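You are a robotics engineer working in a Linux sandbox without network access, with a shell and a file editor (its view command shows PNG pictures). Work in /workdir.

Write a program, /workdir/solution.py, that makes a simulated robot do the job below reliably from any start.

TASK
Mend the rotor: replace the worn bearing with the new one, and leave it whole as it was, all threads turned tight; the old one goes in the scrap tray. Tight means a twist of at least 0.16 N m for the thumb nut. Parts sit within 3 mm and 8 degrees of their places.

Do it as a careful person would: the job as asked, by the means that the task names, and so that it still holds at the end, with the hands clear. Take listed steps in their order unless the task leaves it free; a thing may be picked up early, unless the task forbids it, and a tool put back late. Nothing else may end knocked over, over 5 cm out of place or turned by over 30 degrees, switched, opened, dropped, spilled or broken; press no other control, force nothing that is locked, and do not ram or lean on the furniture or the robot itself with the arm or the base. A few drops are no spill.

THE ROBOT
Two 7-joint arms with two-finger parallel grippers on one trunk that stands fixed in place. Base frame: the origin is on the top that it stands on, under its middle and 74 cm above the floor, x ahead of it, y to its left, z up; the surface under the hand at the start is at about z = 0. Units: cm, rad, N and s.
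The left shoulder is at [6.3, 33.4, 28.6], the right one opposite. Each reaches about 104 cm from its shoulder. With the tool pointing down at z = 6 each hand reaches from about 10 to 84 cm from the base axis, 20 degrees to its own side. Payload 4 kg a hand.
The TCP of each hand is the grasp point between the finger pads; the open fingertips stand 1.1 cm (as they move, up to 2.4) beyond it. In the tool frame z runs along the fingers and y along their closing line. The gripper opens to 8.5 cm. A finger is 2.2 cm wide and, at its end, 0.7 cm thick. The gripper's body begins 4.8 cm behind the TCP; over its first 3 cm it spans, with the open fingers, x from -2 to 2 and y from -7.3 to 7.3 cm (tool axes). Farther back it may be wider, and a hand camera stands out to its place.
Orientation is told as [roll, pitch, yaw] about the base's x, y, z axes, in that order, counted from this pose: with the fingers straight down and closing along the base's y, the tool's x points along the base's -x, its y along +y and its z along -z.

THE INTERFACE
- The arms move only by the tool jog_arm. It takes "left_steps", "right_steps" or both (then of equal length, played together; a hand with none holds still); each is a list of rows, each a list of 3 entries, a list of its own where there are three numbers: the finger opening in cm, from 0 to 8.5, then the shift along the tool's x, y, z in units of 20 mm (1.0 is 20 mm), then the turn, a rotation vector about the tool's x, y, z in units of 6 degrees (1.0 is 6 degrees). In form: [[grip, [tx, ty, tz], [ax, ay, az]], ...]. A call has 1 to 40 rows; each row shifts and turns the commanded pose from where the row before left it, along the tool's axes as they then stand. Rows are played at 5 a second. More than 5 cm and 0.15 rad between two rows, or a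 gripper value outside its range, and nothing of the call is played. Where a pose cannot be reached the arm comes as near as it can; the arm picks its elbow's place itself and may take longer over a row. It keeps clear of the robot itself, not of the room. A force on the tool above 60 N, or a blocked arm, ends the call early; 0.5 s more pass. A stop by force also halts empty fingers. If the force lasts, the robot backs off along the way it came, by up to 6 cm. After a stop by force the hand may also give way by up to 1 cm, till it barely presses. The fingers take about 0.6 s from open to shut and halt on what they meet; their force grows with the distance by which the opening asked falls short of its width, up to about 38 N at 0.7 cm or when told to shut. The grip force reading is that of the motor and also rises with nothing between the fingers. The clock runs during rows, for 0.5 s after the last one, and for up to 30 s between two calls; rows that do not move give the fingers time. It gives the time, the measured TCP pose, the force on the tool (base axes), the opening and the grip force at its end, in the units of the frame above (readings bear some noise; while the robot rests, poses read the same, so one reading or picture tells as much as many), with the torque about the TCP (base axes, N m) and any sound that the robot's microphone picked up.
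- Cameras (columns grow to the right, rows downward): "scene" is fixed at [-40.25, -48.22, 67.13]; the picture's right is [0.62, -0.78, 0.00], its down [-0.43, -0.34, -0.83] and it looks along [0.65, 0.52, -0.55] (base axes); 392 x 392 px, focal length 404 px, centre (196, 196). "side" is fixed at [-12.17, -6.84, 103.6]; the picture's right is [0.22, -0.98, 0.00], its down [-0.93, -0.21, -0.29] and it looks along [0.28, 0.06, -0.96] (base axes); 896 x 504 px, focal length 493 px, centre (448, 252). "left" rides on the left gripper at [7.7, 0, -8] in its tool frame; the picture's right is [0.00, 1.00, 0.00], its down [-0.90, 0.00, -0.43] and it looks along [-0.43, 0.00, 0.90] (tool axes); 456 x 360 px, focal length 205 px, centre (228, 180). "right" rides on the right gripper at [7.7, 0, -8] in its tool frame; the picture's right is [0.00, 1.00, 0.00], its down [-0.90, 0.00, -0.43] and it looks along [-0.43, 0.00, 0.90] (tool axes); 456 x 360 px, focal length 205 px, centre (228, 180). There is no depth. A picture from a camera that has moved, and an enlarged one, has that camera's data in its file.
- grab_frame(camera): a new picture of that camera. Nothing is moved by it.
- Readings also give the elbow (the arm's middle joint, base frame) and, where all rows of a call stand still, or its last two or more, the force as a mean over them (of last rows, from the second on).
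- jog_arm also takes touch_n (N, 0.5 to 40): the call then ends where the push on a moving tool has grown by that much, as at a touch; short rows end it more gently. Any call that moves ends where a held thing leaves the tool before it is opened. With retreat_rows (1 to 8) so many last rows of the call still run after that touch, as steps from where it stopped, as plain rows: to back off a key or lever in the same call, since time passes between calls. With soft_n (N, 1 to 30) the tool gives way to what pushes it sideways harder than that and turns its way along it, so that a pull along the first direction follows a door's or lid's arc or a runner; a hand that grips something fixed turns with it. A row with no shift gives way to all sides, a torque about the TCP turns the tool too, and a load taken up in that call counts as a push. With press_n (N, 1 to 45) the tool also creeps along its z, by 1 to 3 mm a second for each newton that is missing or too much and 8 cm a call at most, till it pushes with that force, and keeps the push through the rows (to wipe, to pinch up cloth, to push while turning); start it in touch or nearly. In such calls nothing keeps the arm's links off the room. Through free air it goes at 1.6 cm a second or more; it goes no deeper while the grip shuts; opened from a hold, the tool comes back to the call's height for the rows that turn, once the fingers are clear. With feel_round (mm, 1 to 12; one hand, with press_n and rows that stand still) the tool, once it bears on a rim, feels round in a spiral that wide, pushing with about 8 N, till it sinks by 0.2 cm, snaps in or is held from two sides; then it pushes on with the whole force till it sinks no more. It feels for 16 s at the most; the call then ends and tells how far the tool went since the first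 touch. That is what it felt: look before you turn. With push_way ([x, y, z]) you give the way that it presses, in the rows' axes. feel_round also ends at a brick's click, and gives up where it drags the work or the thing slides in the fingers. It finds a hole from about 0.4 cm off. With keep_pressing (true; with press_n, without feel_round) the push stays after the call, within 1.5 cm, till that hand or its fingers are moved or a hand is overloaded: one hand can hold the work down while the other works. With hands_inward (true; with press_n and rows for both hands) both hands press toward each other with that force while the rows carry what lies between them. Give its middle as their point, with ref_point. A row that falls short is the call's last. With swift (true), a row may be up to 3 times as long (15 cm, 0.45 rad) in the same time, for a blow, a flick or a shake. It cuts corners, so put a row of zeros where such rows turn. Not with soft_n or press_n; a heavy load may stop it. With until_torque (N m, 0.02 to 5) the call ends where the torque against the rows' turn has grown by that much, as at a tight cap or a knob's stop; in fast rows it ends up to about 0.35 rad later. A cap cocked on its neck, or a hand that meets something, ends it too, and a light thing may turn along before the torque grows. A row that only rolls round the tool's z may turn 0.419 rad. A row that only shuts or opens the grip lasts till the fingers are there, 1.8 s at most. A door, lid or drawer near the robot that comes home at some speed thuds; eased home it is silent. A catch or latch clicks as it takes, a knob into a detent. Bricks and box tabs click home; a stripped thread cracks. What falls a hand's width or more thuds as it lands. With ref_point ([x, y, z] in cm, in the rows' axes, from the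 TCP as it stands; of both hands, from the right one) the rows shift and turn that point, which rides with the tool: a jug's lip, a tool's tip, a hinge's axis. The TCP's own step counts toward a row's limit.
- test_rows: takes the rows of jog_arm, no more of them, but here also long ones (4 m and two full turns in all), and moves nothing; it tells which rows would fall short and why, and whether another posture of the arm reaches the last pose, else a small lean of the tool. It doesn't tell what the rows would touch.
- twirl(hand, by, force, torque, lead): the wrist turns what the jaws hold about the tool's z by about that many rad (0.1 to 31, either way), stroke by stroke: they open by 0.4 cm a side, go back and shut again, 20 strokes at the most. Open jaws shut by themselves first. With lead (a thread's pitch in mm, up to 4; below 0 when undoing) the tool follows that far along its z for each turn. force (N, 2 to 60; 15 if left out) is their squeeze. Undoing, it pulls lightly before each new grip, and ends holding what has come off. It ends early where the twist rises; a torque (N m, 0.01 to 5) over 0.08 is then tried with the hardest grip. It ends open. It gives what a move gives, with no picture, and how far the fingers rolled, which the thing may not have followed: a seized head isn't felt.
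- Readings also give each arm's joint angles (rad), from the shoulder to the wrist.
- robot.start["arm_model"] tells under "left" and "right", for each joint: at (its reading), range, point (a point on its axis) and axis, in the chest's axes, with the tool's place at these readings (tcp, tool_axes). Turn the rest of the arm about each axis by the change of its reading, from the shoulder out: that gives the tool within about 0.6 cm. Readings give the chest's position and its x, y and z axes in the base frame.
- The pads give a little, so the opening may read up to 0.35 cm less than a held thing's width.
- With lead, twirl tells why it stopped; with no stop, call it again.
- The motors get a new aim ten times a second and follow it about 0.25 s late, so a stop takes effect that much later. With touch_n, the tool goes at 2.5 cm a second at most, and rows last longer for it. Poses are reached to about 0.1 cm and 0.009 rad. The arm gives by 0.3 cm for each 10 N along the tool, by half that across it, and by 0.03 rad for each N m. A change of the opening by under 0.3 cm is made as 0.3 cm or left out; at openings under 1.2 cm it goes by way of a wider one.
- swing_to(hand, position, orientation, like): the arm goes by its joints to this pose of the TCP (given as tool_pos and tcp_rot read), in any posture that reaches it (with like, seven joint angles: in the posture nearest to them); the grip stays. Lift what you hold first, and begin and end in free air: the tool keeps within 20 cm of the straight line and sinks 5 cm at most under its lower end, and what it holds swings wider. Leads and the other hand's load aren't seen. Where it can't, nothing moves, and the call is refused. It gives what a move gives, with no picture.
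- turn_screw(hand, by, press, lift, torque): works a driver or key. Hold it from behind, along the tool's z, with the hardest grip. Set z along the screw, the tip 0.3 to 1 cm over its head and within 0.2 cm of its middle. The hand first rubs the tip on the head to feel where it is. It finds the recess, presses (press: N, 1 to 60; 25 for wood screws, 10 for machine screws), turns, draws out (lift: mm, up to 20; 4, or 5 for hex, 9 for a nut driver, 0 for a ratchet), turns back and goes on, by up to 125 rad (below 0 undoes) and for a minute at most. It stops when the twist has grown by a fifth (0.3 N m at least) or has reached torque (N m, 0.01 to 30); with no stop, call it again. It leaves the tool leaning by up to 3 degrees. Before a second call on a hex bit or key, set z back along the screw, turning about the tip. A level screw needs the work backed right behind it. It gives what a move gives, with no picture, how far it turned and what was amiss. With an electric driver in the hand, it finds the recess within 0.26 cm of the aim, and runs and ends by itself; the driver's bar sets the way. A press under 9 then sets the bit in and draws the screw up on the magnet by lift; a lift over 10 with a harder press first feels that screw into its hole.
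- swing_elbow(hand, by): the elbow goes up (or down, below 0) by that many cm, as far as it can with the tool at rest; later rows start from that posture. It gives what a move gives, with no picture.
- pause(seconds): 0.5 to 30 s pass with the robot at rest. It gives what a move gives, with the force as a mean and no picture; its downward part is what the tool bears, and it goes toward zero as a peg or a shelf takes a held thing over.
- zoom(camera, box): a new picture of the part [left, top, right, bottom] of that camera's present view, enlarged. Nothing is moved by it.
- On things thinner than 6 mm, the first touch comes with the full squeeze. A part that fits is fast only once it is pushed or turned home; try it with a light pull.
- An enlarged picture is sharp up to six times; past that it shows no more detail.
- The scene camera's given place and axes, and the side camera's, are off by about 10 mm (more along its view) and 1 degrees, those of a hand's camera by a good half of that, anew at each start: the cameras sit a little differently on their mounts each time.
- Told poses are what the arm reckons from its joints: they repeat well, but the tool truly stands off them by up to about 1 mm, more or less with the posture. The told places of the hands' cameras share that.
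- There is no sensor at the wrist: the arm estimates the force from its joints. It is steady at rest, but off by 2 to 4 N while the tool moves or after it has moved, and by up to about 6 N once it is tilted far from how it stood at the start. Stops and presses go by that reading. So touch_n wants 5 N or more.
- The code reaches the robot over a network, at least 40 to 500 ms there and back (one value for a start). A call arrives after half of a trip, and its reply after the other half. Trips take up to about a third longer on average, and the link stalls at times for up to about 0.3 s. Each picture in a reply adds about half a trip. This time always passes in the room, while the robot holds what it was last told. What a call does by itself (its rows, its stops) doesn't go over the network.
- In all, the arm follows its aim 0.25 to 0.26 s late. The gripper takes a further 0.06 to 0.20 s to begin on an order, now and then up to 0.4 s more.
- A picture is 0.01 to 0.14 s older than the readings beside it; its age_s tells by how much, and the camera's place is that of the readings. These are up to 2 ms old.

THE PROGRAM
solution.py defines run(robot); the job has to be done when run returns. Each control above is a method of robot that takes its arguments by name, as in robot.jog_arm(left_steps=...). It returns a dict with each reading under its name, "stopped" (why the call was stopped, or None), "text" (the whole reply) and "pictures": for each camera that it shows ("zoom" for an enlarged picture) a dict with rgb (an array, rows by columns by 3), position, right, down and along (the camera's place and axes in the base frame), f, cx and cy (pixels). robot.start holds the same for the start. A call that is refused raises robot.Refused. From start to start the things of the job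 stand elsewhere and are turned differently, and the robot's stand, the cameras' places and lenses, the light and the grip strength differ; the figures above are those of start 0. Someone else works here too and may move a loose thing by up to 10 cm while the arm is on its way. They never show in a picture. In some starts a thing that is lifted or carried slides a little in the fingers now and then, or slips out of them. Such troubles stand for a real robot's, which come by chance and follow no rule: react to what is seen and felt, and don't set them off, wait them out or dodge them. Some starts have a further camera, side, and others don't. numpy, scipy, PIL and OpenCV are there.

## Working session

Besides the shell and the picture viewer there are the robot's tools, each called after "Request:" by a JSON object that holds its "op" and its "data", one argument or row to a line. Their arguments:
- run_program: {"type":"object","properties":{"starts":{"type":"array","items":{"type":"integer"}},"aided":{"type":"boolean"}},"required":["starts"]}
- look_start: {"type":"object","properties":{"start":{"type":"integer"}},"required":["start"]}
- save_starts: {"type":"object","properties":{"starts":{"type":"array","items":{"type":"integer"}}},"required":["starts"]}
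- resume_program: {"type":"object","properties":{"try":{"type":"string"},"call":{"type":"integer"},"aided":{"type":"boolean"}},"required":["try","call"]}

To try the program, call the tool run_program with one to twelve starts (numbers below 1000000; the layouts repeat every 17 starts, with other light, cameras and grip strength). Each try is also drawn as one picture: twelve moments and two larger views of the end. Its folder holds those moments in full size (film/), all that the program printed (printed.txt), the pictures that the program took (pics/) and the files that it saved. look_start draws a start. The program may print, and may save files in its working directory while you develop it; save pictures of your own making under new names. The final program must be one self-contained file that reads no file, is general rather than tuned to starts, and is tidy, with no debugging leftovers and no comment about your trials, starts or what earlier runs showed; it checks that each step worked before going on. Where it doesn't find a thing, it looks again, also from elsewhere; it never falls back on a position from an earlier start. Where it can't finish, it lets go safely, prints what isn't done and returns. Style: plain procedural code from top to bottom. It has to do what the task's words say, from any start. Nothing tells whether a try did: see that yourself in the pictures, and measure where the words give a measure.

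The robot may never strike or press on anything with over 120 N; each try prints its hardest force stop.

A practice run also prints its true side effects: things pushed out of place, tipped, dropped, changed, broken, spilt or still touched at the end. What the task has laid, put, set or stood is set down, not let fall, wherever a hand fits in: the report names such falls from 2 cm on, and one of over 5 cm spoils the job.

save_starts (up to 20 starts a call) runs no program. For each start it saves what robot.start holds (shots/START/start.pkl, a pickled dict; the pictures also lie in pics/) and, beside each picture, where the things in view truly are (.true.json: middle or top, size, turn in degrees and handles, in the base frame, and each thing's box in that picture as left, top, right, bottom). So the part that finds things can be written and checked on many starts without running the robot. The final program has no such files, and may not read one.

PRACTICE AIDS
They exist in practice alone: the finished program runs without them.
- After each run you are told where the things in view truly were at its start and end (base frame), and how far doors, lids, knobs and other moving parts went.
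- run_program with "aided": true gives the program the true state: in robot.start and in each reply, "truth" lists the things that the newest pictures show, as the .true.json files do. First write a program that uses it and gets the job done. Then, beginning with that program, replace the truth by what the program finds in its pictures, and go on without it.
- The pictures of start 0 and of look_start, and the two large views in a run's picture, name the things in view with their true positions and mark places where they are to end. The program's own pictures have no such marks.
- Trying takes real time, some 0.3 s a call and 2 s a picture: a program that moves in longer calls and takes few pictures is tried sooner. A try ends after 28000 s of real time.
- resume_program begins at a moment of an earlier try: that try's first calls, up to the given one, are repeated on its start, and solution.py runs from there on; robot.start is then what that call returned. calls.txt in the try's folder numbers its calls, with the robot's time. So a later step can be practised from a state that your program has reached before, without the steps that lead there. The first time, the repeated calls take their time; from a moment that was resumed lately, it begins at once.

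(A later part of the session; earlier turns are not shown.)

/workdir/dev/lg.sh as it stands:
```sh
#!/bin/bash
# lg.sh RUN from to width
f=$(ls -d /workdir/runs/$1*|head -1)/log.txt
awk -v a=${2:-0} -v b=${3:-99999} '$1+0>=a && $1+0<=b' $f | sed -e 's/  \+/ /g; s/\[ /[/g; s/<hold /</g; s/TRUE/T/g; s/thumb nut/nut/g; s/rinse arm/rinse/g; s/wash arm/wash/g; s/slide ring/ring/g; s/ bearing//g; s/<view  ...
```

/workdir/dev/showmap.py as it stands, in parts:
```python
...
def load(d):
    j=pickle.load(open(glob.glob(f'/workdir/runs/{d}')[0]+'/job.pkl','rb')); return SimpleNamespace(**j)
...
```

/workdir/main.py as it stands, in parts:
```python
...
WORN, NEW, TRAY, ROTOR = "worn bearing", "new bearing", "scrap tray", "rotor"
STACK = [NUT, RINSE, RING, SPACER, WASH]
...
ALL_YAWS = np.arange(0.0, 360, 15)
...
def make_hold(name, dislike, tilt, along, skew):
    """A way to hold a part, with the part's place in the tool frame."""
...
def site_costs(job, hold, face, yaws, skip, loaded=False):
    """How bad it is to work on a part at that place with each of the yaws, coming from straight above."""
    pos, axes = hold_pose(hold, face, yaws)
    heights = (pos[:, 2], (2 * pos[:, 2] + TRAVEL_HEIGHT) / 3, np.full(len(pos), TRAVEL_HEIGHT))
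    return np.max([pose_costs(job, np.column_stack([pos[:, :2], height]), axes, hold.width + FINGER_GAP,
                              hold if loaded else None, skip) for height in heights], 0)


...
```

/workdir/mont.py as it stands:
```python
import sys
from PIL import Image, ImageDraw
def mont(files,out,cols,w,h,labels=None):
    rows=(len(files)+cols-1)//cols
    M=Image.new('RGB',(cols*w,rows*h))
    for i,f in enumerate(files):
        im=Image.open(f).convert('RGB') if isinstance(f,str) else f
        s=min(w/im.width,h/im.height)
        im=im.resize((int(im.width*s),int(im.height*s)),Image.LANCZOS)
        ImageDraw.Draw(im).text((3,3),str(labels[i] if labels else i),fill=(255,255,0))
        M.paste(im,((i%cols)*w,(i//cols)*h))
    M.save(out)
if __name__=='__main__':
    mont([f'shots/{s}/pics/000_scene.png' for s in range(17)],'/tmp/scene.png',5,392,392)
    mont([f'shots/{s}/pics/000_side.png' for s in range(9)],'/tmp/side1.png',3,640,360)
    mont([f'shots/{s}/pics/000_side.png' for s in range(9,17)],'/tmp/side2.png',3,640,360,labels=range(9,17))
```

```bash
cd /workdir; dev/lg.sh 013_start0 0 215 170 | grep -v "turn_hand\|let_go\|grip(" | head -130
```

```text
 0.0 #0 hand_cost(left) -> 32.72 
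 0.0 #0 hand_cost(right) -> 38.30 
 0.0 #0 change_hands(left)
 0.0 #0 stand_aside()
 6.5 #2 survey()
 13.5 #8 find_face(nut, [10.36 -5.38 13.9 ], 1.50) -> [10.32 -5.41 13.9 ] T [9.8, -5.0, 13.1] yaw -90.0
 19.6 #13 find_face(nut, [10.32 -5.41 13.9 ], 1.50) -> [10.18 -4.43 13.9 ] T [9.8, -5.0, 13.1] yaw -90.0
 27.5 #19 find_face(nut, [9.76 -4.99 13.9 ], 1.50) -> [9.81 -4.97 13.9 ] T [9.8, -5.0, 13.1] yaw -90.0
 27.5 #19 update_map() -> None 
 32.2 #22 approach(<nut t0 a0 s0>, [9.78 -4.98 16.4 ], [34.55 19.55 49.55 4.55 64.55], [rotor], 0) -> 19.55 q=[1.47 0.34 -0.01 1.93 0.01 0.88 -1.82]
 32.2 #23 find_face(nut, [9.78 -4.98 13.9 ], 1.00) -> [9.47 -5.28 13.9 ] T [9.8, -5.0, 13.1] yaw -90.0
 38.6 #27 approach(<nut t0 a0 s0>, [9.78 -4.98 16.4 ], [-85.45 -100.45 -70.45 -115.45 -55.45], [rotor], 0) -> -55.45 q=[1.25 0.36 -0.29 1.91 0.13 0.89 -0.63]
 38.6 #28 find_face(nut, [9.78 -4.98 13.9 ], 1.00) -> [9.8 -4.88 13.9 ] T [9.8, -5.0, 13.1] yaw -90.0
 47.8 #33 elbow [16.91, 20.61, 67.3] -> [14.4, 20.7, 68.0] dp [0.05 -0.06 0.01] dt 1.6 [1.02 0.37 -0.6 1.87 0.25 0.98 1.34] ['left hand out of reach, approached as far as
 48.9 #34 approach(<nut t0 a0 s0>, [9.79 -4.98 16.4 ], [-205.45 -220.45 -190.45 -235.45 -175.45], [rotor], 0) -> -175.45 q=[1.05 0.4 -0.56 1.91 0.27 0.91 1.32]
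 48.9 #35 find_face(nut, [9.79 -4.98 13.9 ], 1.00) -> [9.78 -5.13 13.9 ] T [9.8, -5.0, 13.1] yaw -90.0
 48.9 #35 arm_yaw([<view left>,<view left>,<view left>], rinse, [9.78 -5.01 12.1 ]) -> -65.00 T [9.8, -5.0, 11.3] yaw -65.0
 48.9 #35 arm_yaw([<view left>,<view left>,<view left>], wash, [9.78 -5.01 7.3 ]) -> -90.00 T [9.8, -5.0, 6.0] yaw -90.0
 48.9 #35 end survey -> None S=[9.78 -5.01 0] T [9.8, -5.0, 13.1] yaw -90.0 fault=[0.13 -0.72 0.66 -0.05 0.54 0.24] rinse -65.0 T [9.8, -5.0, 11.3] yaw -65.0 tilt 0 wash 
 48.9 #35 plan()
 48.9 #35 locate(new, [[7.58 -20.25 1.2 ],[7.08 -20.27 1.2 ],[48.37 -55.06 1.2 ]])
 51.0 #37 test: (row 2: the arm would meet the other arm; short by 1.2 cm and 0.0 rad; no clear posture reaches the last pose 
 51.0 #38 test: (row 2: the arm would meet the other arm; short by 1.2 cm and 0.0 rad; no clear posture reaches the last pose 
 55.7 #41 elbow [14.89, 10.68, 63.1] -> [12.2, 10.99, 63.9] dp [-0. 0.06 0.05] dt 1.6 [1.32 0.58 -0.28 1.3 0.16 1.28 1.19] ['left hand out of reach, approached as far as 
 56.8 #43 find_face(new, [7.58 -20.25 1.2 ], 13) -> [7.47 -20.13 1.2 ] T [7.6, -20.1, 0.6] yaw -156.0
 56.8 #43 locate(scrap tray, [[25.3 26.37 2.6 ],[25.06 26.8 2.6 ],[25.15 27.28 2.6 ]])
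 65.6 #48 tray_outline([25.3 26.37 2.6 ]) -> None T [24.9, 25.9, 1.3] yaw -76.0
 69.3 #52 tray_outline([25.3 26.37 2.6 ]) -> <place [25.04 25.97 2.6 ] 103.6> T [24.9, 25.9, 1.3] yaw -76.0
 69.3 #52 update_map() -> None 
 69.3 #53 approach(<wash t0 a-3.8 s0>, [9.78 -5.01 7.3 ], [-90.], [rotor]) -> -90.00 q=[1.25 -0.4 0.15 2.37 0.07 1.16 -0.95]
 69.3 #53 choose_hold(wash) -> <wash t0 a-3.8 s0> 
 69.3 #54 approach(<rinse t0 a0 s0>, [9.78 -5.01 12.1 ], [-65.], [rotor]) -> -65.00 q=[1.25 -0.4 0.15 2.37 0.07 1.16 -0.95]
 69.3 #54 choose_hold(rinse) -> <rinse t0 a0 s0> 
 69.3 #55 approach(<ring t0 a0 s0>, [9.78 -5.01 10.1 ], all, [rotor]) -> 345.00 q=[1.25 -0.4 0.15 2.37 0.07 1.16 -0.95]
 69.3 #55 choose_hold(ring) -> <ring t0 a0 s0> 
 69.3 #56 approach(<spacer t0 a0 s0>, [9.78 -5.01 9.3 ], all, [rotor]) -> 345.00 q=[1.25 -0.4 0.15 2.37 0.07 1.16 -0.95]
 69.3 #56 choose_hold(spacer) -> <spacer t0 a0 s0> 
 69.3 #57 approach(<worn t-30 a0 s0>, [9.78 -5.01 4.7 ], all, [rotor]) -> 165.00 q=[1.25 -0.4 0.15 2.37 0.07 1.16 -0.95]
 69.3 #58 approach(<worn t-30 a0 s0>, [25.04 25.97 1.6 ], all, [nut,rinse,ring]) -> 225.00 q=[1.25 -0.4 0.15 2.37 0.07 1.16 -0.95]
 69.3 #58 choose_hold(worn) -> <worn t-30 a0 s0> 
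 69.3 #59 approach(<new t-30 a0 s0>, [9.78 -5.01 4.7 ], all, [rotor]) -> 165.00 q=[1.25 -0.4 0.15 2.37 0.07 1.16 -0.95]
 69.3 #60 approach(<new t-30 a0 s0>, [7.47 -20.13 1.2 ], all, [nut,rinse,ring]) -> 285.00 q=[1.25 -0.4 0.15 2.37 0.07 1.16 -0.95]
 69.3 #60 choose_hold(new) -> <new t-30 a0 s0> 
 69.3 #61 approach(<nut t0 a0 s0>, [9.78 -5.01 13.9 ], <(7,)>, [rotor]) -> -24.32 q=[1.25 -0.4 0.15 2.37 0.07 1.16 -0.95]
 69.3 #64 choose_strokes() -> None <nut t0 a0 s0> [-194.32 25.68]
 69.3 #65 approach(<wash t0 a-3.8 s0>, [17.78 6.99 2.6 ], [315.], [wash]) -> 315.00 q=[1.25 -0.4 0.15 2.37 0.07 1.16 -0.95]
 69.3 #65 choose_spot(wash) -> None <place [17.78 6.99 2.6 ] 315.0>
 69.3 #66 approach(<rinse t0 a0 s0>, [19.78 -23.01 2], [255.], [rinse]) -> 255.00 q=[1.25 -0.4 0.15 2.37 0.07 1.16 -0.95]
 83.2 #69 approach(<ring t0 a0 s0>, [25.71 -24.82 0.8 ], all, [nut,rinse,ring], 2.00) -> 345.00 q=[1.27 0.97 0.05 1.18 -0.06 1. -0.95]
 87.2 #71 lower(2.40) -> 0.01 p=[25.55 -24.75 2.41] F=[1.1 -0.7 0.3] M=[0.15 0.2 0.15] w=0.0 g=30.2 
 89.4 #72 feel_table([25.71 -24.82 2]) -> True 
 89.4 #73 approach(<rinse t0 a0 s0>, [21.78 -21.01 2], [270.], [rinse]) -> 270.00 q=[1.26 0.81 0.06 1. -0.04 1.34 -0.96]
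 89.4 #73 choose_spot(rinse) -> None <place [21.78 -21.01 2] 270.0>
 89.4 #74 approach(<nut t0 a0 s0>, [23.78 12.99 1.7 ], all, [nut]) -> 345.00 q=[1.26 0.81 0.06 1. -0.04 1.34 -0.96]
 89.4 #74 choose_spot(nut) -> None <place [23.78 12.99 1.7 ] 90.0>
 89.4 #75 approach(<ring t0 a0 s0>, [1.78 -15.01 0.8 ], all, [ring]) -> 345.00 q=[1.26 0.81 0.06 1. -0.04 1.34 -0.96]
 89.4 #75 choose_spot(ring) -> None <place [1.78 -15.01 0.8 ] 0.0>
 89.4 #76 test: (row 1: the arm would meet the other arm; short by 0.6 cm and 0.0 rad; no clear posture reaches the last pose 
 89.4 #77 test: (row 1: the arm would meet the other arm; short by 0.6 cm and 0.0 rad; no clear posture reaches the last pose 
 89.4 #78 test: (row 1: the arm would meet the other arm; short by 0.6 cm and 0.017 rad; no clear posture reaches the last pos
 89.4 #79 test: (row 2: the arm would meet the other arm; short by 0.6 cm and 0.017 rad; no clear posture reaches the last pos
 89.4 #80 test: (row 1: the arm would meet the other arm; short by 0.6 cm and 0.017 rad; no clear posture reaches the last pos
 89.4 #81 test: (row 2: the arm would meet the other arm; short by 0.6 cm and 0.0 rad; no clear posture reaches the last pose 
 89.4 #82 test: (row 2: the arm would meet the other arm; short by 1.4 cm and 0.07 rad; no clear posture reaches the last pose
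 89.4 #83 test: (row 2: the arm would meet the other arm; short by 1.4 cm and 0.017 rad; no clear posture reaches the last pos
 89.4 #84 test: (row 3: the arm would meet the other arm; short by 1.0 cm and 0.052 rad; no clear posture reaches the last pos
 89.4 #85 test: (row 3: the arm would meet the other arm; short by 1.0 cm and 0.035 rad; no clear posture reaches the last pos
 89.4 #86 test: (row 2: the arm would meet the other arm; short by 1.1 cm and 0.017 rad; no clear posture reaches the last pos
 89.4 #87 test: (row 2: the arm would meet the other arm; short by 1.3 cm and 0.017 rad; no clear posture reaches the last pos
 89.4 #88 test: (row 3: the arm would meet the other arm; short by 0.9 cm and 0.035 rad; no clear posture reaches the last pos
 89.4 #89 test: (row 3: the arm would meet the other arm; short by 1.0 cm and 0.035 rad; no clear posture reaches the last pos
 89.4 #90 test: (row 3: the arm would meet the other arm; short by 1.1 cm and 0.052 rad; no clear posture reaches the last pos
 89.4 #91 test: (row 3: the arm would meet the other arm; short by 1.2 cm and 0.035 rad; no clear posture reaches the last pos
 89.4 #92 test: (row 4: the arm would meet the other arm; short by 1.3 cm and 0.07 rad; another posture of the arm reaches the
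 89.4 #93 test: (row 4: the arm would meet the other arm; short by 1.4 cm and 0.087 rad; another posture of the arm reaches th
 89.4 #94 test: (row 9: the arm would meet the other arm; short by 1.0 cm and 0.035 rad; no clear posture reaches the last pos
 89.4 #95 test: (row 9: the arm would meet the other arm; short by 0.8 cm and 0.052 rad; no clear posture reaches the last pos
 89.4 #95 approach(<spacer t0 a0 s0>, [15.78 -25.01 2], all, [spacer]) -> None q=[1.26 0.81 0.06 1. -0.04 1.34 -0.96]
 89.4 #96 test: (row 1: the arm would meet the other arm; short by 0.6 cm and 0.0 rad; no clear posture reaches the last pose 
 89.4 #97 test: (row 1: the arm would meet the other arm; short by 0.6 cm and 0.0 rad; no clear posture reaches the last pose 
 89.4 #98 test: (row 1: the arm would meet the other arm; short by 0.6 cm and 0.017 rad; no clear posture reaches the last pos
 89.4 #99 test: (row 2: the arm would meet the other arm; short by 0.6 cm and 0.017 rad; no clear posture reaches the last pos
 89.4 #100 test: (row 1: the arm would meet the other arm; short by 0.6 cm and 0.017 rad; no clear posture reaches the last pos
 89.4 #101 test: (row 2: the arm would meet the other arm; short by 0.6 cm and 0.0 rad; no clear posture reaches the last pose 
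 89.4 #102 test: (row 2: the arm would meet the other arm; short by 1.4 cm and 0.07 rad; no clear posture reaches the last pose
 89.4 #103 test: (row 2: the arm would meet the other arm; short by 1.4 cm and 0.017 rad; no clear posture reaches the last pos
 89.4 #104 test: (row 3: the arm would meet the other arm; short by 1.0 cm and 0.052 rad; no clear posture reaches the last pos
 89.4 #105 test: (row 3: the arm would meet the other arm; short by 1.0 cm and 0.035 rad; no clear posture reaches the last pos
 89.4 #106 test: (row 2: the arm would meet the other arm; short by 1.1 cm and 0.017 rad; no clear posture reaches the last pos
 89.4 #107 test: (row 2: the arm would meet the other arm; short by 1.3 cm and 0.017 rad; no clear posture reaches the last pos
 89.4 #108 test: (row 3: the arm would meet the other arm; short by 0.9 cm and 0.035 rad; no clear posture reaches the last pos
 89.4 #109 test: (row 3: the arm would meet the other arm; short by 1.0 cm and 0.035 rad; no clear posture reaches the last pos
 89.4 #110 test: (row 3: the arm would meet the other arm; short by 1.1 cm and 0.052 rad; no clear posture reaches the last pos
 89.4 #111 test: (row 3: the arm would meet the other arm; short by 1.2 cm and 0.035 rad; no clear posture reaches the last pos
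 89.4 #112 test: (row 4: the arm would meet the other arm; short by 1.3 cm and 0.07 rad; another posture of the arm reaches the
 89.4 #113 test: (row 4: the arm would meet the other arm; short by 1.4 cm and 0.087 rad; another posture of the arm reaches th
 89.4 #114 test: (row 9: the arm would meet the other arm; short by 1.0 cm and 0.035 rad; no clear posture reaches the last pos
 89.4 #115 test: (row 9: the arm would meet the other arm; short by 0.8 cm and 0.052 rad; no clear posture reaches the last pos
 89.4 #115 approach(<spacer t0 a0 s0>, [15.78 -25.01 2], all, [spacer]) -> None q=[1.26 0.81 0.06 1. -0.04 1.34 -0.96]
 89.4 #116 test: (row 1: the arm would meet the other arm; short by 0.6 cm and 0.0 rad; no clear posture reaches the last pose 
 89.4 #117 test: (row 1: the arm would meet the other arm; short by 0.6 cm and 0.0 rad; no clear posture reaches the last pose 
 89.4 #118 test: (row 1: the arm would meet the other arm; short by 0.6 cm and 0.017 rad; no clear posture reaches the last pos
 89.4 #119 test: (row 2: the arm would meet the other arm; short by 0.6 cm and 0.017 rad; no clear posture reaches the last pos
 89.4 #120 test: (row 1: the arm would meet the other arm; short by 0.6 cm and 0.017 rad; no clear posture reaches the last pos
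 89.4 #121 test: (row 2: the arm would meet the other arm; short by 0.6 cm and 0.0 rad; no clear posture reaches the last pose 
 89.4 #122 test: (row 2: the arm would meet the other arm; short by 1.4 cm and 0.07 rad; no clear posture reaches the last pose
 89.4 #123 test: (row 2: the arm would meet the other arm; short by 1.4 cm and 0.017 rad; no clear posture reaches the last pos
 89.4 #124 test: (row 3: the arm would meet the other arm; short by 1.0 cm and 0.052 rad; no clear posture reaches the last pos
 89.4 #125 test: (row 3: the arm would meet the other arm; short by 1.0 cm and 0.035 rad; no clear posture reaches the last pos
 89.4 #126 test: (row 2: the arm would meet the other arm; short by 1.1 cm and 0.017 rad; no clear posture reaches the last pos
 89.4 #127 test: (row 2: the arm would meet the other arm; short by 1.3 cm and 0.017 rad; no clear posture reaches the last pos
 89.4 #128 test: (row 3: the arm would meet the other arm; short by 0.9 cm and 0.035 rad; no clear posture reaches the last pos
 89.4 #129 test: (row 3: the arm would meet the other arm; short by 1.0 cm and 0.035 rad; no clear posture reaches the last pos
 89.4 #130 test: (row 3: the arm would meet the other arm; short by 1.1 cm and 0.052 rad; no clear posture reaches the last pos
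 89.4 #131 test: (row 3: the arm would meet the other arm; short by 1.2 cm and 0.035 rad; no clear posture reaches the last pos
 89.4 #132 test: (row 4: the arm would meet the other arm; short by 1.3 cm and 0.07 rad; another posture of the arm reaches the
 89.4 #133 test: (row 4: the arm would meet the other arm; short by 1.4 cm and 0.087 rad; another posture of the arm reaches th
 89.4 #134 test: (row 9: the arm would meet the other arm; short by 1.0 cm and 0.035 rad; no clear posture reaches the last pos
 89.4 #135 test: (row 9: the arm would meet the other arm; short by 0.8 cm and 0.052 rad; no clear posture reaches the last pos
 89.4 #135 approach(<spacer t0 a0 s0>, [15.78 -25.01 2], all, [spacer]) -> None q=[1.26 0.81 0.06 1. -0.04 1.34 -0.96]
 89.4 #136 approach(<spacer t0 a0 s0>, [27.78 6.99 2], all, [spacer]) -> 270.00 q=[1.26 0.81 0.06 1. -0.04 1.34 -0.96]
 126.7 #140 elbow [22.7, 30.8, 67.19] -> [21.32, 29.81, 67.71] dp [0.14 -0.01 0.04] dt 1.5 [0.25 0.39 -0.68 1.86 0.29 0.99 1.3 ] ['left hand out of reach, approached as f
 128.4 #141 approach(<ring t0 a0 s0>, [33.62 6.56 0.8 ], all, [nut,rinse,ring], 2.00) -> 225.00 q=[0.43 0.66 -0.47 2.05 0.55 0.56 1.07]
 132.3 #143 lower(2.40) -> -0.01 p=[33.8 6.52 2.39] F=[0.5 -1.8 1] M=[0.2 0.07 0.08] w=0.0 g=30.3 
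 134.8 #144 feel_table([33.62 6.56 2]) -> True 
 134.8 #145 approach(<spacer t0 a0 s0>, [29.78 6.99 2], all, [spacer]) -> 225.00 q=[0.24 0.39 -0.7 1.87 0.3 0.99 1.29]
 134.8 #145 choose_spot(spacer) -> None <place [29.78 6.99 2] 225.0>
 134.8 #145 end plan -> None 
 134.8 #145 undo_nut()
 139.6 #148 approach(<nut t0 a0 s0>, [9.78 -5.01 13.9 ], -84.32, [rotor], 2.00) -> -84.32 q=[1.23 0.37 -0.31 1.92 0.14 0.88 -0.14]
```

```bash
cd /workdir; python3 dev/showmap.py 013_start0 013_start3 013_start12 013_start13 013_start16 013_start6; cat /tmp/t.py | head -60
```

```text
import sys,pickle; sys.path.insert(0,'/workdir')
from main import *
np.set_printoptions(precision=2,suppress=True)
st=pickle.load(open(f'/workdir/shots/0/start.pkl','rb'))
m=st['arm_model']['left']; print({k:np.array(v).round(2).tolist() for k,v in m.items()})
P=np.array(m['point'])+st['chest position']; A=np.array(m['axis']); q0=np.array(m['at'])
def fk(q):
    R=np.eye(3); t=np.zeros(3); ps=[];ax=[]
    for p,a,d in zip(P,A,q-q0):
        ps.append(R@p+t); ax.append(R@a)
        r=Rotation.from_rotvec(a*d).as_matrix(); t=R@(p-r@p)+t; R=R@r
    return R@(np.array(m['tcp'])+st['chest position'])+t, R@np.array(m['tool_axes']).T, np.array(ps),np.array(ax)
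q=np.array([1.47,0.34,0,1.93,0,0.88,-1.81])
for deg in (-75,-120):
    for i in range(100):
        p,R,ps,ax=fk(q); J=np.vstack([np.cross(ax,p-ps).T/100,ax.T])
        q=q+np.linalg.pinv(J)@np.r_[0,0,0,0,0,np.radians(deg)/100]
    print(q,fk(q)[2][3])
print('real [1.26 0.36 -0.28 1.91 0.13 0.89 -0.64] [0.92 0.44 -0.74 1.9 0.37 0.93 1.22]')
```

View /tmp/a.png

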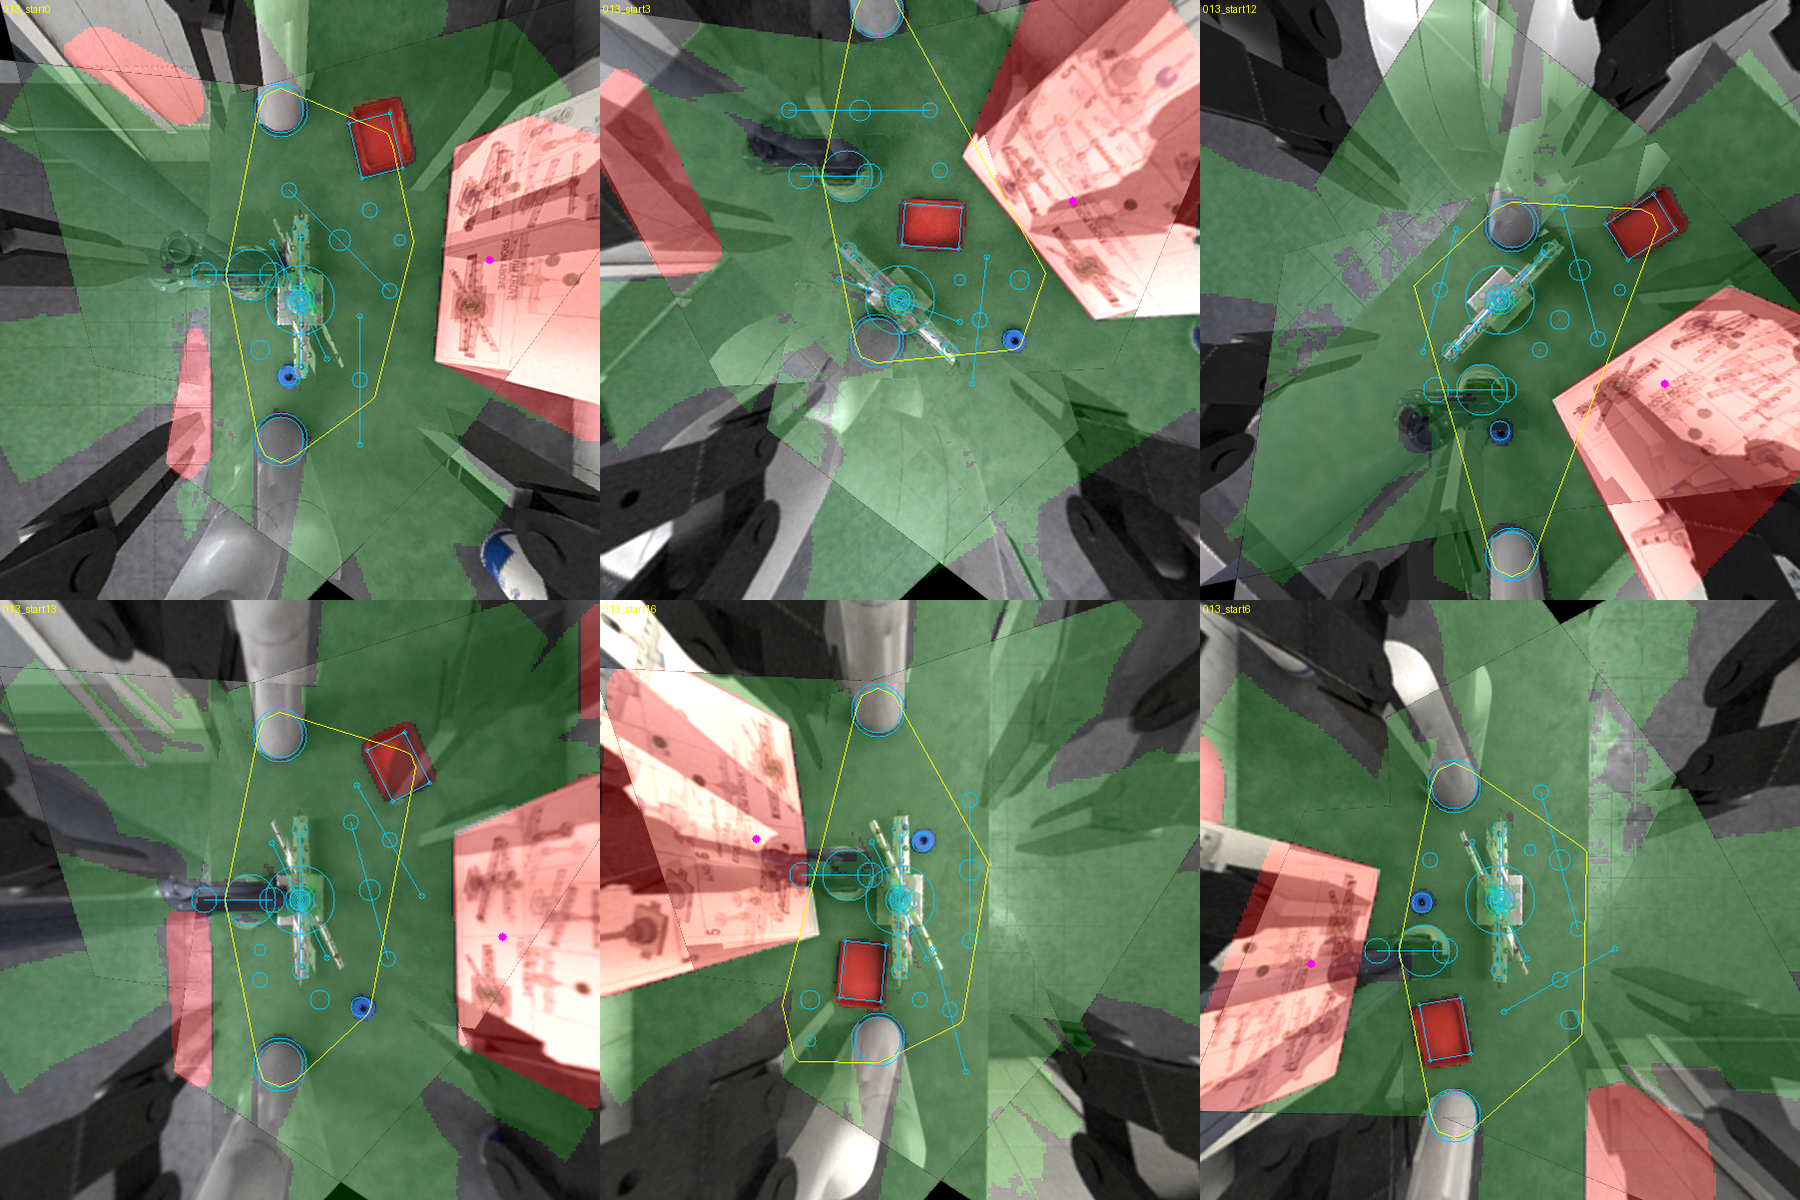

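```bash
cd /workdir; sed -i 's/; print({k:np.array.*$//' /tmp/t.py; python3 /tmp/t.py; cat dev/showmap.py; grep -n "swing_to" runs/013_start3/calls.txt runs/009*/calls.txt runs/01[01]*/calls.txt 2>/dev/null | cut -c1-250 | head; ls runs
```

```text
[ 1.25  0.36 -0.3   1.93  0.14  0.88 -0.65] [11.13 19.43 68.08]
[ 0.86  0.46 -0.83  1.92  0.42  0.93  1.16] [18.56 19.56 66.44]
real [1.26 0.36 -0.28 1.91 0.13 0.89 -0.64] [0.92 0.44 -0.74 1.9 0.37 0.93 1.22]
import sys,pickle,glob; sys.path.insert(0,'/workdir')
from main import *
from mont import mont
from PIL import Image
def load(d):
    j=pickle.load(open(glob.glob(f'/workdir/runs/{d}')[0]+'/job.pkl','rb')); return SimpleNamespace(**j)
def draw(job):
    if len(sys.argv)<99: update_map(job)
    grid=level_grid(job.spindle,MAP_HALF,0.2)
    ims=np.array([sample(job,v,v.rgb,grid) for v in job.overviews[:3]]); 
    im=np.nan_to_num(np.nanmedian(np.where(ims.sum(-1,keepdims=True)>0,ims,np.nan),0)).clip(0,255)*1.3
    im=im.clip(0,255).astype(np.uint8).copy()
    bare=map_value(job,job.bare_room,grid)>0; big=map_value(job,job.big_room,grid)<0
    im[bare,1]=np.minimum(im[bare,1].astype(int)+40,255); im[big,0]=np.minimum(im[big,0].astype(int)+80,255)
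    px=lambda p:(int((p[0]-job.spindle[0]+MAP_HALF)/0.2),int((p[1]-job.spindle[1]+MAP_HALF)/0.2))
    for a,b,r,f,t in obstacles(job,[]):
        cv2.line(im,px(a),px(b),(0,200,255),1)
        for e in (a,b): cv2.circle(im,px(e),int(r/0.2),(0,200,255),1)
    if len(job.table)>3:
        h=cv2.convexHull(np.array([px(p) for p in job.table])); cv2.polylines(im,[h],True,(255,255,0),1)
    t=job.truth.get('leaflet')
    if t: cv2.circle(im,px(t['centre']),4,(255,0,255),-1)
    return Image.fromarray(im[::-1])
if __name__=='__main__':
    import warnings; warnings.simplefilter('ignore')
    mont([draw(load(d)) for d in sys.argv[1:]],'/tmp/a.png',3,600,600,labels=sys.argv[1:])
runs/013_start3/calls.txt:3:3 9.3 s swing_to
runs/010_start12/calls.txt:2:2 9.4 s swing_to
runs/010_start12/calls.txt:69:69 49.0 s swing_to
runs/010_start12/calls.txt:137:137 83.3 s swing_to
runs/010_start12/calls.txt:205:205 117.3 s swing_to
runs/010_start3/calls.txt:2:2 8.3 s swing_to
runs/010_start3/calls.txt:69:69 25.7 s swing_to
runs/010_start3/calls.txt:137:137 37.8 s swing_to
runs/010_start3/calls.txt:205:205 50.4 s swing_to
002_start0
003_start0
004_start0
005_start0
006_start0
007_start13
007_start3
007_start6
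007_start9
008_start0
009_start0
009_start13
010_start12
010_start3
012_start0
012_start12
012_start16
012_start3
012_start6
012_start9
013_start0
013_start12
013_start13
013_start16
013_start3
013_start6
```

```bash
cd /workdir; dev/lg.sh 013_start12 0 9999 210 | grep -v "turn_hand\|let_go\|grip(\|test:\|nut_is_free" | awk 'NR>14' | cut -c1-200 | grep -n "!!\|new\|choose\|elbow" | head -70
```

```text
7: 59.1 #37 locate(new, [[3.84 -9.23 1.2 ],[3.88 -9.28 1.2 ]])
8: 66.2 #42 find_face(new, [3.84 -9.23 1.2 ], 13) -> [3.62 -8.36 1.2 ] T [3.5, -8.3, 0.6] yaw 48.0
13: 76.0 #48 choose_hold(wash) -> <wash t0 a3.8 s0> 
15: 76.0 #49 choose_hold(rinse) -> <rinse t0 a0 s180> 
17: 76.0 #50 choose_hold(ring) -> <ring t0 a0 s0> 
19: 76.0 #51 choose_hold(spacer) -> <spacer t0 a0 s0> 
22: 76.0 #53 choose_hold(worn) -> <worn t-30 a0 s0> 
23: 76.0 #54 approach(<new t-40 a0 s0>, [3.47 17.81 4.7 ], all, [rotor]) -> 180.00 q=[1.25 0.77 0.01 0.92 -0.01 1.45 -0.41]
24: 76.0 #57 approach(<new t-40 a0 s0>, [3.62 -8.36 1.2 ], all, [nut,rinse,ring]) -> 165.00 q=[1.25 0.77 0.01 0.92 -0.01 1.45 -0.41]
25: 76.0 #57 choose_hold(new) -> <new t-40 a0 s0> 
27: 76.0 #61 choose_strokes() -> None <nut t0 a0 s0> [92.87 252.87]
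29: 76.0 #62 choose_spot(wash) -> None <place [19.47 23.81 2.6 ] 105.0>
34: 92.7 #67 elbow [14.1, -9.4, 62.49] -> [9.6, -10.79, 64.1] dp [-0.02 0.13 0.06] dt 1.9 [1.44 0.57 -0.42 1.67 -0.29 0.61 1.07] ['right hand out of reach, approached as far as the arm can: row 1']
39: 100.8 #72 choose_spot(rinse) -> None <place [-8.53 19.81 2] -105.0>
41: 100.8 #73 choose_spot(nut) -> None <place [11.47 7.81 1.7 ] 90.0>
43: 100.8 #74 choose_spot(ring) -> None <place [15.47 13.81 0.8 ] 0.0>
45: 100.8 #75 choose_spot(spacer) -> None <place [27.47 19.81 2] 45.0>
51: 296.9 #166 elbow [14.12, -19.0, 67.41] -> [10.52, -18.82, 68.0] dp [-0.02 0.01 0.74] dt 1.8 [1.3 0.36 -0.18 1.78 0.07 1. 1.64] ['right hand out of reach, approached as far as the arm can: row 1']
97: 451.3 #253 carry(new, mount)
98: 451.3 #253 take(new)
99: 460.2 #258 !! jog_arm ['the right upper arm leant on something, up to 47 N']
100: 462.5 #259 elbow [21.21, -33.51, 67.79] -> [16.78, -30.01, 69.19] dp [-0.06 0.05 0.12] dt 2.3 [0.33 0.28 -0.59 2.33 -0.61 0.96 2.41] ['right hand out of reach, approached as far as the arm can: row 1
101: 464.3 #260 !! jog_arm ['the right wrist leant on something, up to 38 N', 'stopped in row 4 (right hand): the arm was blocked; the commanded pose is now the measured one']
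102: 464.3 #260 approach(<new t-40 a0 s0>, [3.62 -8.36 1.2 ], all, [new], 3.20) -> None q=[0.41 0.74 -0.57 2.45 -0.68 0.44 2.65]
103: 466.3 #261 !! jog_arm ['the right upper arm leant on something, up to 7 N']
111: 466.3 #261 new T [3.5, -8.3, 0.6] yaw 48.0
```

```bash
cd /workdir; python3 - <<'E'
import sys; sys.path.insert(0,'/workdir/dev'); sys.path.insert(0,'/workdir')
from showmap import *
import main
np.set_printoptions(precision=1,suppress=True,linewidth=220)
job=load('013_start12')
print(job.hand, job.places[NEW].face, job.truth['leaflet'])
print(ALL_YAWS)
for t in (0,-15,-25,-30,-40):
    h=make_hold(NEW,0,t,0,0)
    print(t, site_costs(job,h,job.places[NEW].face,ALL_YAWS,STACK+[NEW]))
E
grep "test:" runs/013_start12/log.txt | awk '$1+0<140' | cut -c1-150 | sed -n 1,60p | awk '{$1="";print}' | cut -c1-110 | uniq -c | head -50
```

```text
right [ 3.6 -8.4  1.2] {'name': 'leaflet', 'centre': [36.5, 1.2, 13.3], 'size': [42.0, 19.3, 26.5], 'yaw': -147.0, 'tilt': 0, 'foot_top_z': [0.0, 26.5]}
[  0.  15.  30.  45.  60.  75.  90. 105. 120. 135. 150. 165. 180. 195. 210. 225. 240. 255. 270. 285. 300. 315. 330. 345.]
0 [62.  65.3 65.7 61.2 57.7 56.1 56.1 59.5 62.  56.7 55.3 57.2 60.4 62.8 62.9 60.7 57.8 55.9 56.5 56.1  4.6  2.8 54.3 57.4]
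-15 [63.  63.6 61.8 59.3 57.2 56.3 56.5 57.3 57.3 55.8 56.  59.7 67.6 72.3 75.8 70.  63.9 58.9 59.4 59.2 58.9 60.8 58.4 60.3]
-25 [64.3 62.3 59.9 58.  58.1 65.3 59.5 59.  57.1 57.2 66.  83.  83.7 86.9 91.  80.7 67.8 63.  63.7 64.3 72.  79.8 69.7 63.6]
-30 [64.7 61.3 58.8 57.4 58.5 59.7 76.6 79.  60.2 58.8 73.1 83.8 82.7 85.9 90.4 81.2 69.3 65.2 66.6 66.5 77.3 81.1 75.6 65.1]
-40 [ 64.9  59.5  56.3  56.7  58.7  65.1  86.  110.7  91.3  84.4  84.4  32.8  32.6  84.4  89.1  79.6  71.3  71.1  71.7  71.5  76.2  77.8  67.9  67.8]
      1  #55 test: (row 10: the arm would meet the robot's body; short by 3.3 cm and 0.0 rad; no clear posture reaches
      1  #56 test: (row 9: the arm would meet the robot's body; short by 3.3 cm and 0.0 rad; no clear posture reaches 
```

```bash
cd /workdir; dev/lg.sh 013_start0 134 9999 200 | grep -v "test:" | awk '$1+0>262 && $1+0<300 || $1+0>440 && $1+0<705' | grep -v "approach\|^ *[0-9.]* #[0-9]* \(take\|mount\|carry\|end\)" | cut -c1-190
```

```text
 263.2 #199 grip(<nut t0 a0 s0>) -> True p=[9.78 -5.04 16.14] F=[-0.5 -1.5 -0.9] M=[0.18 0.04 0.14] w=3.4 g=37.5 T [9.8, -5.0, 13.8] yaw -130.0
 267.4 #200 turn_hand([9.78 -5.01 14.63], -194.32, 25.68) -> 25.68 p=[9.73 -5.02 16.21] F=[0.4 -3.3 -5.7] M=[0.52 -0.06 0.15] w=3.4 g=37.8 T [9.8, -5.0, 13.9] yaw 90.0
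 270.0 #202 nut_is_free() -> False p=[9.73 -5.02 16.21] F=[0.1 -2.8 -5.4] M=[0.52 -0.09 0.1 ] w=3.4 g=37.9 T [9.8, -5.0, 13.9] yaw 90.0
 271.3 #203 let_go() -> None Mz=0.04 scrap tray: T [24.9, 25.9, 1.3] yaw -76.0
 275.6 #204 turn_hand([9.78 -5.01 14.73], 25.68, -194.32) -> -194.32 
 276.9 #205 grip(<nut t0 a0 s0>) -> True p=[9.81 -5.04 16.28] F=[0.8 0. -1.1] M=[-0.08 0.09 0] w=3.28 g=37.5 T [9.8, -5.0, 13.9] yaw 90.0
 281.1 #206 turn_hand([9.78 -5.01 14.73], -194.32, 25.68) -> 25.68 p=[9.74 -5.02 16.4 ] F=[0.6 -1. -0.4] M=[0.12 0.21 0.02] w=3.28 g=37.5 T [9.8, -5.0, 14.0] yaw -50.0
 284.3 #208 nut_is_free() -> True p=[9.78 -5.02 17.59] F=[0.1 -0.6 -2.3] M=[0.22 -0.04 0.02] w=3.28 g=37.6 T [9.8, -5.0, 15.2] yaw -50.0
 284.3 #208 lay_aside()
 295.4 #215 lower(2.62) -> 0.59 p=[23.7 13. 3.21] F=[0.5 -1.2 0.7] M=[0.26 0.17 0.03] w=3.28 g=37.4 T [23.7, 13.0, 0.9] yaw -31.0
 296.9 #216 let_go() -> None Mz=0.03 nut: T [23.8, 13.0, 0.9] yaw -31.0
 441.3 #297 lower(3.00) -> -0.08 p=[25.34 26.57 2.92] F=[0.3 -0.9 0.1] M=[0.09 -0.08 0.06] w=4.04 g=37.9 T [24.9, 26.1, 1.0] yaw -30.0
 442.6 #298 let_go() -> None Mz=0.07 worn: T [24.9, 26.2, 1.0] yaw -30.0
 442.6 #298 locate(scrap tray, [[24.91 26.14 1.52]])
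 449.1 #303 tray_outline([24.91 26.14 1.52]) -> <place [24.93 26. 2.6 ] 103.7> T [24.9, 25.9, 1.3] yaw -76.0
 449.1 #303 find_face(worn, [24.93 26. 1.6 ], 5) -> [24.82 26.15 1.6 ] T [24.9, 26.2, 1.0] yaw -30.0
 459.5 #309 find_face(new, [7.47 -20.13 1.2 ], 1.50) -> [7.54 -20.17 1.2 ] T [7.6, -20.1, 0.6] yaw -156.0
 465.5 #312 grip(<new t-30 a0 s0>) -> True p=[8.07 -20.09 2.57] F=[0. -1.4 0.2] M=[0.21 0.09 0.2 ] w=4.12 g=37.7 T [7.6, -20.2, 0.6] yaw -155.0
 471.5 #317 find_face(new, [9.72 -5.05 18.06], 1.00) -> [9.86 -5.12 18.06] T [9.8, -5.1, 17.5] yaw 175.0
 481.2 #320 lower(6.10) -> -0.04 p=[10.26 -5.15 6.06] F=[1.5 -0.9 0.5] M=[0.2 0.1 0] w=4.12 g=37.2 T [9.8, -5.0, 4.1] yaw 175.0
 482.6 #321 let_go() -> None Mz=0.01 new: T [9.8, -5.0, 4.1] yaw 175.0
 492.6 #327 find_face(wash, [17.75 7. 2.6 ], 1.50) -> [17.69 7.14 2.6 ] T [17.8, 7.0, 1.3] yaw -45.0
 492.6 #328 arm_yaw([<view left>], wash, [17.69 7.14 2.6 ], -44.78, 12) -> -45.78 T [17.8, 7.0, 1.3] yaw -45.0
 499.0 #331 grip(<wash t0 a-3.8 s0>) -> True p=[20.31 4.38 2.81] F=[0.7 -1.5 1.5] M=[0.13 -0.08 0.12] w=3.32 g=37.5 T [17.8, 7.0, 1.3] yaw -45.0
 505.2 #336 find_face(wash, [9.66 -4.99 19.36], 1.00) -> [9.68 -4.92 19.36] T [9.7, -5.2, 18.0] yaw -90.0
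 516.3 #340 lower(7.48) -> 0.03 p=[9.78 -8.72 7.51] F=[-0.6 -0.9 -3] M=[0.17 -0.17 0.17] w=3.32 g=37.3 T [9.8, -5.1, 6.0] yaw -90.0
 517.8 #341 let_go() -> None Mz=0.02 wash: T [9.8, -5.1, 6.0] yaw -90.0
 524.1 #346 find_face(spacer, [29.83 6.96 2], 1.50) -> [29.88 6.93 2] T [29.9, 7.0, 1.0] yaw 149.0
 529.3 #349 grip(<spacer t0 a0 s0>) -> True p=[29.96 6.97 2.98] F=[-1.1 -0.9 -0.7] M=[-0.01 -0.17 0.16] w=2.6 g=38.1 T [29.9, 7.0, 1.0] yaw 150.0
 535.9 #354 find_face(spacer, [9.83 -5.05 18.36], 1.00) -> [9.86 -4.99 18.36] T [9.9, -5.1, 17.4] yaw -136.0
 543.9 #357 lower(10.28) -> 0.01 p=[9.76 -5.03 10.29] F=[1.6 -1.4 -0.3] M=[0.26 0.14 0.03] w=2.6 g=37.9 T [9.8, -5.1, 8.3] yaw -136.0
 545.4 #358 let_go() -> None Mz=0.02 spacer: T [9.8, -5.1, 8.3] yaw -136.0
 551.5 #363 find_face(ring, [1.77 -14.97 0.8 ], 1.50) -> [1.86 -14.96 0.8 ] T [1.9, -15.0, 0.4] yaw -45.0
 557.3 #366 grip(<ring t0 a0 s0>) -> True p=[1.86 -14.99 2.42] F=[0.1 -1. -0.1] M=[0.26 0.03 0.1 ] w=4.0 g=37.8 T [1.9, -15.0, 0.4] yaw -45.0
 563.6 #371 find_face(ring, [9.73 -4.98 17.89], 1.00) -> [9.69 -4.94 17.89] T [9.8, -5.0, 17.4] yaw -45.0
 570.8 #374 lower(11.67) -> 0.07 p=[9.82 -5.06 11.74] F=[0.7 -1.1 1.7] M=[0.08 0. 0] w=4.0 g=38.3 T [9.9, -5.0, 9.7] yaw -45.0
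 572.1 #375 let_go() -> None Mz=0.0 ring: T [9.9, -5.0, 9.7] yaw -45.0
 578.8 #380 find_face(rinse, [21.67 -21.05 2], 1.50) -> [21.7 -21.1 2] T [21.7, -21.1, 1.3] yaw -91.0
 578.8 #381 arm_yaw([<view left>], rinse, [21.7 -21.1 2], 269.90, 12) -> 269.40 T [21.7, -21.1, 1.3] yaw -91.0
 585.6 #384 grip(<rinse t0 a0 s0>) -> True p=[21.65 -21.15 2.85] F=[0.4 -0.6 2.5] M=[0.08 0.03 0.09] w=3.4 g=38.0 T [21.7, -21.1, 1.3] yaw -91.0
 591.6 #389 find_face(rinse, [9.82 -5.04 18.76], 1.00) -> [9.81 -4.96 18.76] T [9.8, -5.0, 18.0] yaw -65.0 tilt 1
 598.7 #392 lower(12.87) -> 0.10 p=[9.77 -5.06 12.97] F=[1.2 -0.9 -1.2] M=[0.07 0.13 -0.09] w=3.4 g=38.0 T [9.8, -5.0, 11.4] yaw -65.0 tilt 1
 600.0 #393 let_go() -> None Mz=0.02 rinse: T [9.8, -5.0, 11.3] yaw -65.0
 605.8 #398 find_face(nut, [23.7 12.99 1.7 ], 1.50) -> [23.76 13. 1.7 ] T [23.8, 13.0, 0.9] yaw -31.0
 611.7 #401 grip(<nut t0 a0 s0>) -> True p=[23.76 12.92 2.57] F=[1.6 0.1 -1.5] M=[-0.08 0.2 -0.01] w=3.28 g=37.3 T [23.8, 13.0, 0.9] yaw -31.0
 613.9 #402 start_nut()
 619.2 #406 find_face(nut, [9.73 -5.07 18.58], 1.00) -> [9.57 -5.04 18.58] T [9.8, -5.1, 17.8] yaw 70.0
 626.2 #410 lower(15.74) -> 0.59 p=[9.94 -5. 16.33] F=[-0.3 0.1 0.6] M=[0.07 0.07 0.12] w=3.28 g=37.8 T [9.9, -5.0, 14.6] yaw 70.0
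 631.5 #412 turn_hand([9.94 -5. 15.21], 25.68, -194.32, until_torque=0.50) -> -194.32 p=[9.82 -5.03 16] F=[-5.1 0.4 0.3] M=[-0.14 0.02 0.06] w=3.28 g=37.8 T [9.9, -5.0, 14.3] yaw -150.0
 634.5 #414 nut_is_free() -> True p=[10.02 -5. 17.16] F=[-0.1 -0.1 -2.8] M=[0.11 0. -0.03] w=3.28 g=37.8 T [10.1, -5.0, 15.4] yaw -150.0
 638.8 #415 turn_hand([9.81 -5.03 16.23], -194.32, 25.68) -> 25.68 p=[9.93 -5.01 17.3 ] F=[0.5 -0.8 -0.7] M=[-0.08 0.11 0.04] w=3.28 g=37.8 T [10.0, -5.0, 15.6] yaw 70.0
 643.7 #418 lower(15.74) -> 0.68 p=[10.06 -5.02 16.42] F=[0.3 -0.9 -0.1] M=[0.06 0.06 0.05] w=3.28 g=37.6 T [10.1, -5.0, 14.7] yaw 70.0
 643.7 #418 start_nut()
 650.6 #424 find_face(nut, [9.77 -5.02 18.56], 1.00) -> [9.53 -5. 18.56] T [9.7, -5.0, 17.8] yaw 70.0
 658.8 #428 lower(15.74) -> -0.03 p=[9.83 -4.98 15.71] F=[0.5 -0.8 1.1] M=[0.09 0.08 0.11] w=3.28 g=36.8 T [9.8, -5.0, 14.0] yaw 70.0
 664.2 #430 turn_hand([9.83 -4.98 14.59], 25.68, -194.32, until_torque=0.50) -> -194.32 p=[9.72 -5.01 15.62] F=[-5.2 2. 7.3] M=[0.13 0.1 0.24] w=3.28 g=38.0 T [9.8, -5.0, 13.9] yaw -150.0
 668.4 #433 nut_is_free() -> False p=[9.72 -5.01 15.63] F=[-4.2 -2.2 -1.7] M=[0.09 0.1 0.21] w=3.28 g=37.5 T [9.8, -5.0, 13.9] yaw -150.0
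 670.2 #434 let_go() -> None Mz=0.2 nut: T [9.8, -5.0, 13.9] yaw -150.0
 670.2 #434 tighten_nut()
 674.3 #435 turn_hand([9.78 -5.01 14.7 ], -194.49, 25.68) -> 25.68 
 676.2 #436 grip(<nut t0 a0 s0>) -> True p=[9.98 -4.92 15.62] F=[-1. 1.9 -1] M=[0.09 -0.05 0.04] w=3.36 g=37.9 T [9.8, -5.0, 13.9] yaw -150.0
 680.8 #437 turn_hand([9.78 -5.01 14.7 ], 25.68, -194.32, still=2, until_torque=0.35) -> -194.32 p=[9.55 -4.98 15.5 ] F=[-9.6 1.1 0.2] M=[0.14 0.09 0.11] w=3.36 g=37.9 T [9.8, -5.0, 13.8] ya
 682.6 #438 let_go() -> None Mz=0.04 nut: T [9.8, -5.0, 13.8] yaw -11.0
 686.8 #439 turn_hand([9.78 -5.01 14.61], -194.32, 25.68) -> 25.68 
 688.3 #440 grip(<nut t0 a0 s0>) -> True p=[9.95 -4.92 15.44] F=[0. 0.9 -0.3] M=[0.18 0.08 -0.1 ] w=3.36 g=38.0 T [9.8, -5.0, 13.8] yaw -11.0
 696.2 #441 turn_hand([9.78 -5.01 14.61], 25.68, -194.32, still=2, until_torque=0.35) -> -194.32 p=[9.58 -4.98 15.38] F=[-9.6 0.8 2.4] M=[0.34 0.19 0.02] w=3.36 g=37.7 T [9.8, -5.0, 13.7] ya
 698.0 #442 let_go() -> None Mz=-0.02 nut: T [9.8, -5.0, 13.7] yaw 128.0
 702.2 #443 turn_hand([9.78 -5.01 14.52], -194.32, 25.68) -> 25.68 
 703.6 #444 grip(<nut t0 a0 s0>) -> True p=[9.98 -4.89 15.34] F=[-2.6 -0.1 -0.6] M=[0.38 -0.18 -0.08] w=3.32 g=38.2 T [9.8, -5.0, 13.7] yaw 129.0
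```

```bash
cd /workdir; ls runs/013_start0/pics | grep -v json | tr '\n' ' ' | cut -c1-1500; cat dev/show.py; cat mont.py; grep -n "zoom\|grab" runs/013_start0/calls.txt | tail -22 | tr '\n' ';'
```

```text
000_left.png 000_right.png 000_scene.png 000_side.png 009_left.png 010_zoom.png 015_left.png 016_zoom.png 022_left.png 023_zoom.png 028_zoom.png 034_zoom.png 043_zoom.png 053_left.png 059_left.png 063_left.png 258_left.png 309_left.png 335_left.png 346_left.png 353_zoom.png 361_zoom.png 372_zoom.png 373_left.png 382_zoom.png 392_zoom.png 401_zoom.png 410_zoom.png 419_zoom.png 428_zoom.png 429_left.png 438_zoom.png 447_zoom.png 455_zoom.png 474_zoom.png 536_left.png 537_zoom.png 
import sys,glob; sys.path.insert(0,'/workdir')
from mont import mont
d=sys.argv[1]; lo=int(sys.argv[2]) if len(sys.argv)>2 else 1; hi=int(sys.argv[3]) if len(sys.argv)>3 else 9999
cols=int(sys.argv[4]) if len(sys.argv)>4 else 3
w=int(sys.argv[5]) if len(sys.argv)>5 else 600
f=[x for x in sorted(glob.glob(glob.glob(f'/workdir/runs/{d}*')[0]+'/pics/*.png')) if lo<=int(x.split('/')[-1].split('_')[0])<=hi]
print(len(f))
mont(f,'/tmp/a.png',cols,w,int(w*360/456),labels=[x.split('/')[-1] for x in f])
import sys
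from PIL import Image, ImageDraw
def mont(files,out,cols,w,h,labels=None):
    rows=(len(files)+cols-1)//cols
    M=Image.new('RGB',(cols*w,rows*h))
    for i,f in enumerate(files):
        im=Image.open(f).convert('RGB') if isinstance(f,str) else f
        s=min(w/im.width,h/im.height)
        im=im.resize((int(im.width*s),int(im.height*s)),Image.LANCZOS)
        ImageDraw.Draw(im).text((3,3),str(labels[i] if labels else i),fill=(255,255,0))
        M.paste(im,((i%cols)*w,(i//cols)*h))
    M.save(out)
if __name__=='__main__':
    mont([f'shots/{s}/pics/000_scene.png' for s in range(17)],'/tmp/scene.png',5,392,392)
    mont([f'shots/{s}/pics/000_side.png' for s in range(9)],'/tmp/side1.png',3,640,360)
    mont([f'shots/{s}/pics/000_side.png' for s in range(9,17)],'/tmp/side2.png',3,640,360,labels=range(9,17))
52:52 69.7 s grab_frame;222:222 306.0 s grab_frame;268:268 387.4 s grab_frame;292:292 431.4 s grab_frame;303:303 449.5 s grab_frame;309:309 460.0 s zoom;317:317 472.0 s zoom;327:327 493.0 s zoom;328:328 493.6 s grab_frame;336:336 505.6 s zoom;346:346 524.5 s zoom;354:354 536.3 s zoom;363:363 551.9 s zoom;371:371 564.0 s zoom;380:380 579.3 s zoom;381:381 579.9 s grab_frame;389:389 592.0 s zoom;398:398 606.3 s zoom;406:406 619.6 s zoom;424:424 651.0 s zoom;482:482 803.7 s grab_frame;483:483 804.3 s zoom;
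```

```bash
cd /workdir; python3 dev/show.py 013_start0 309 474 4 450
```

```text
18
```

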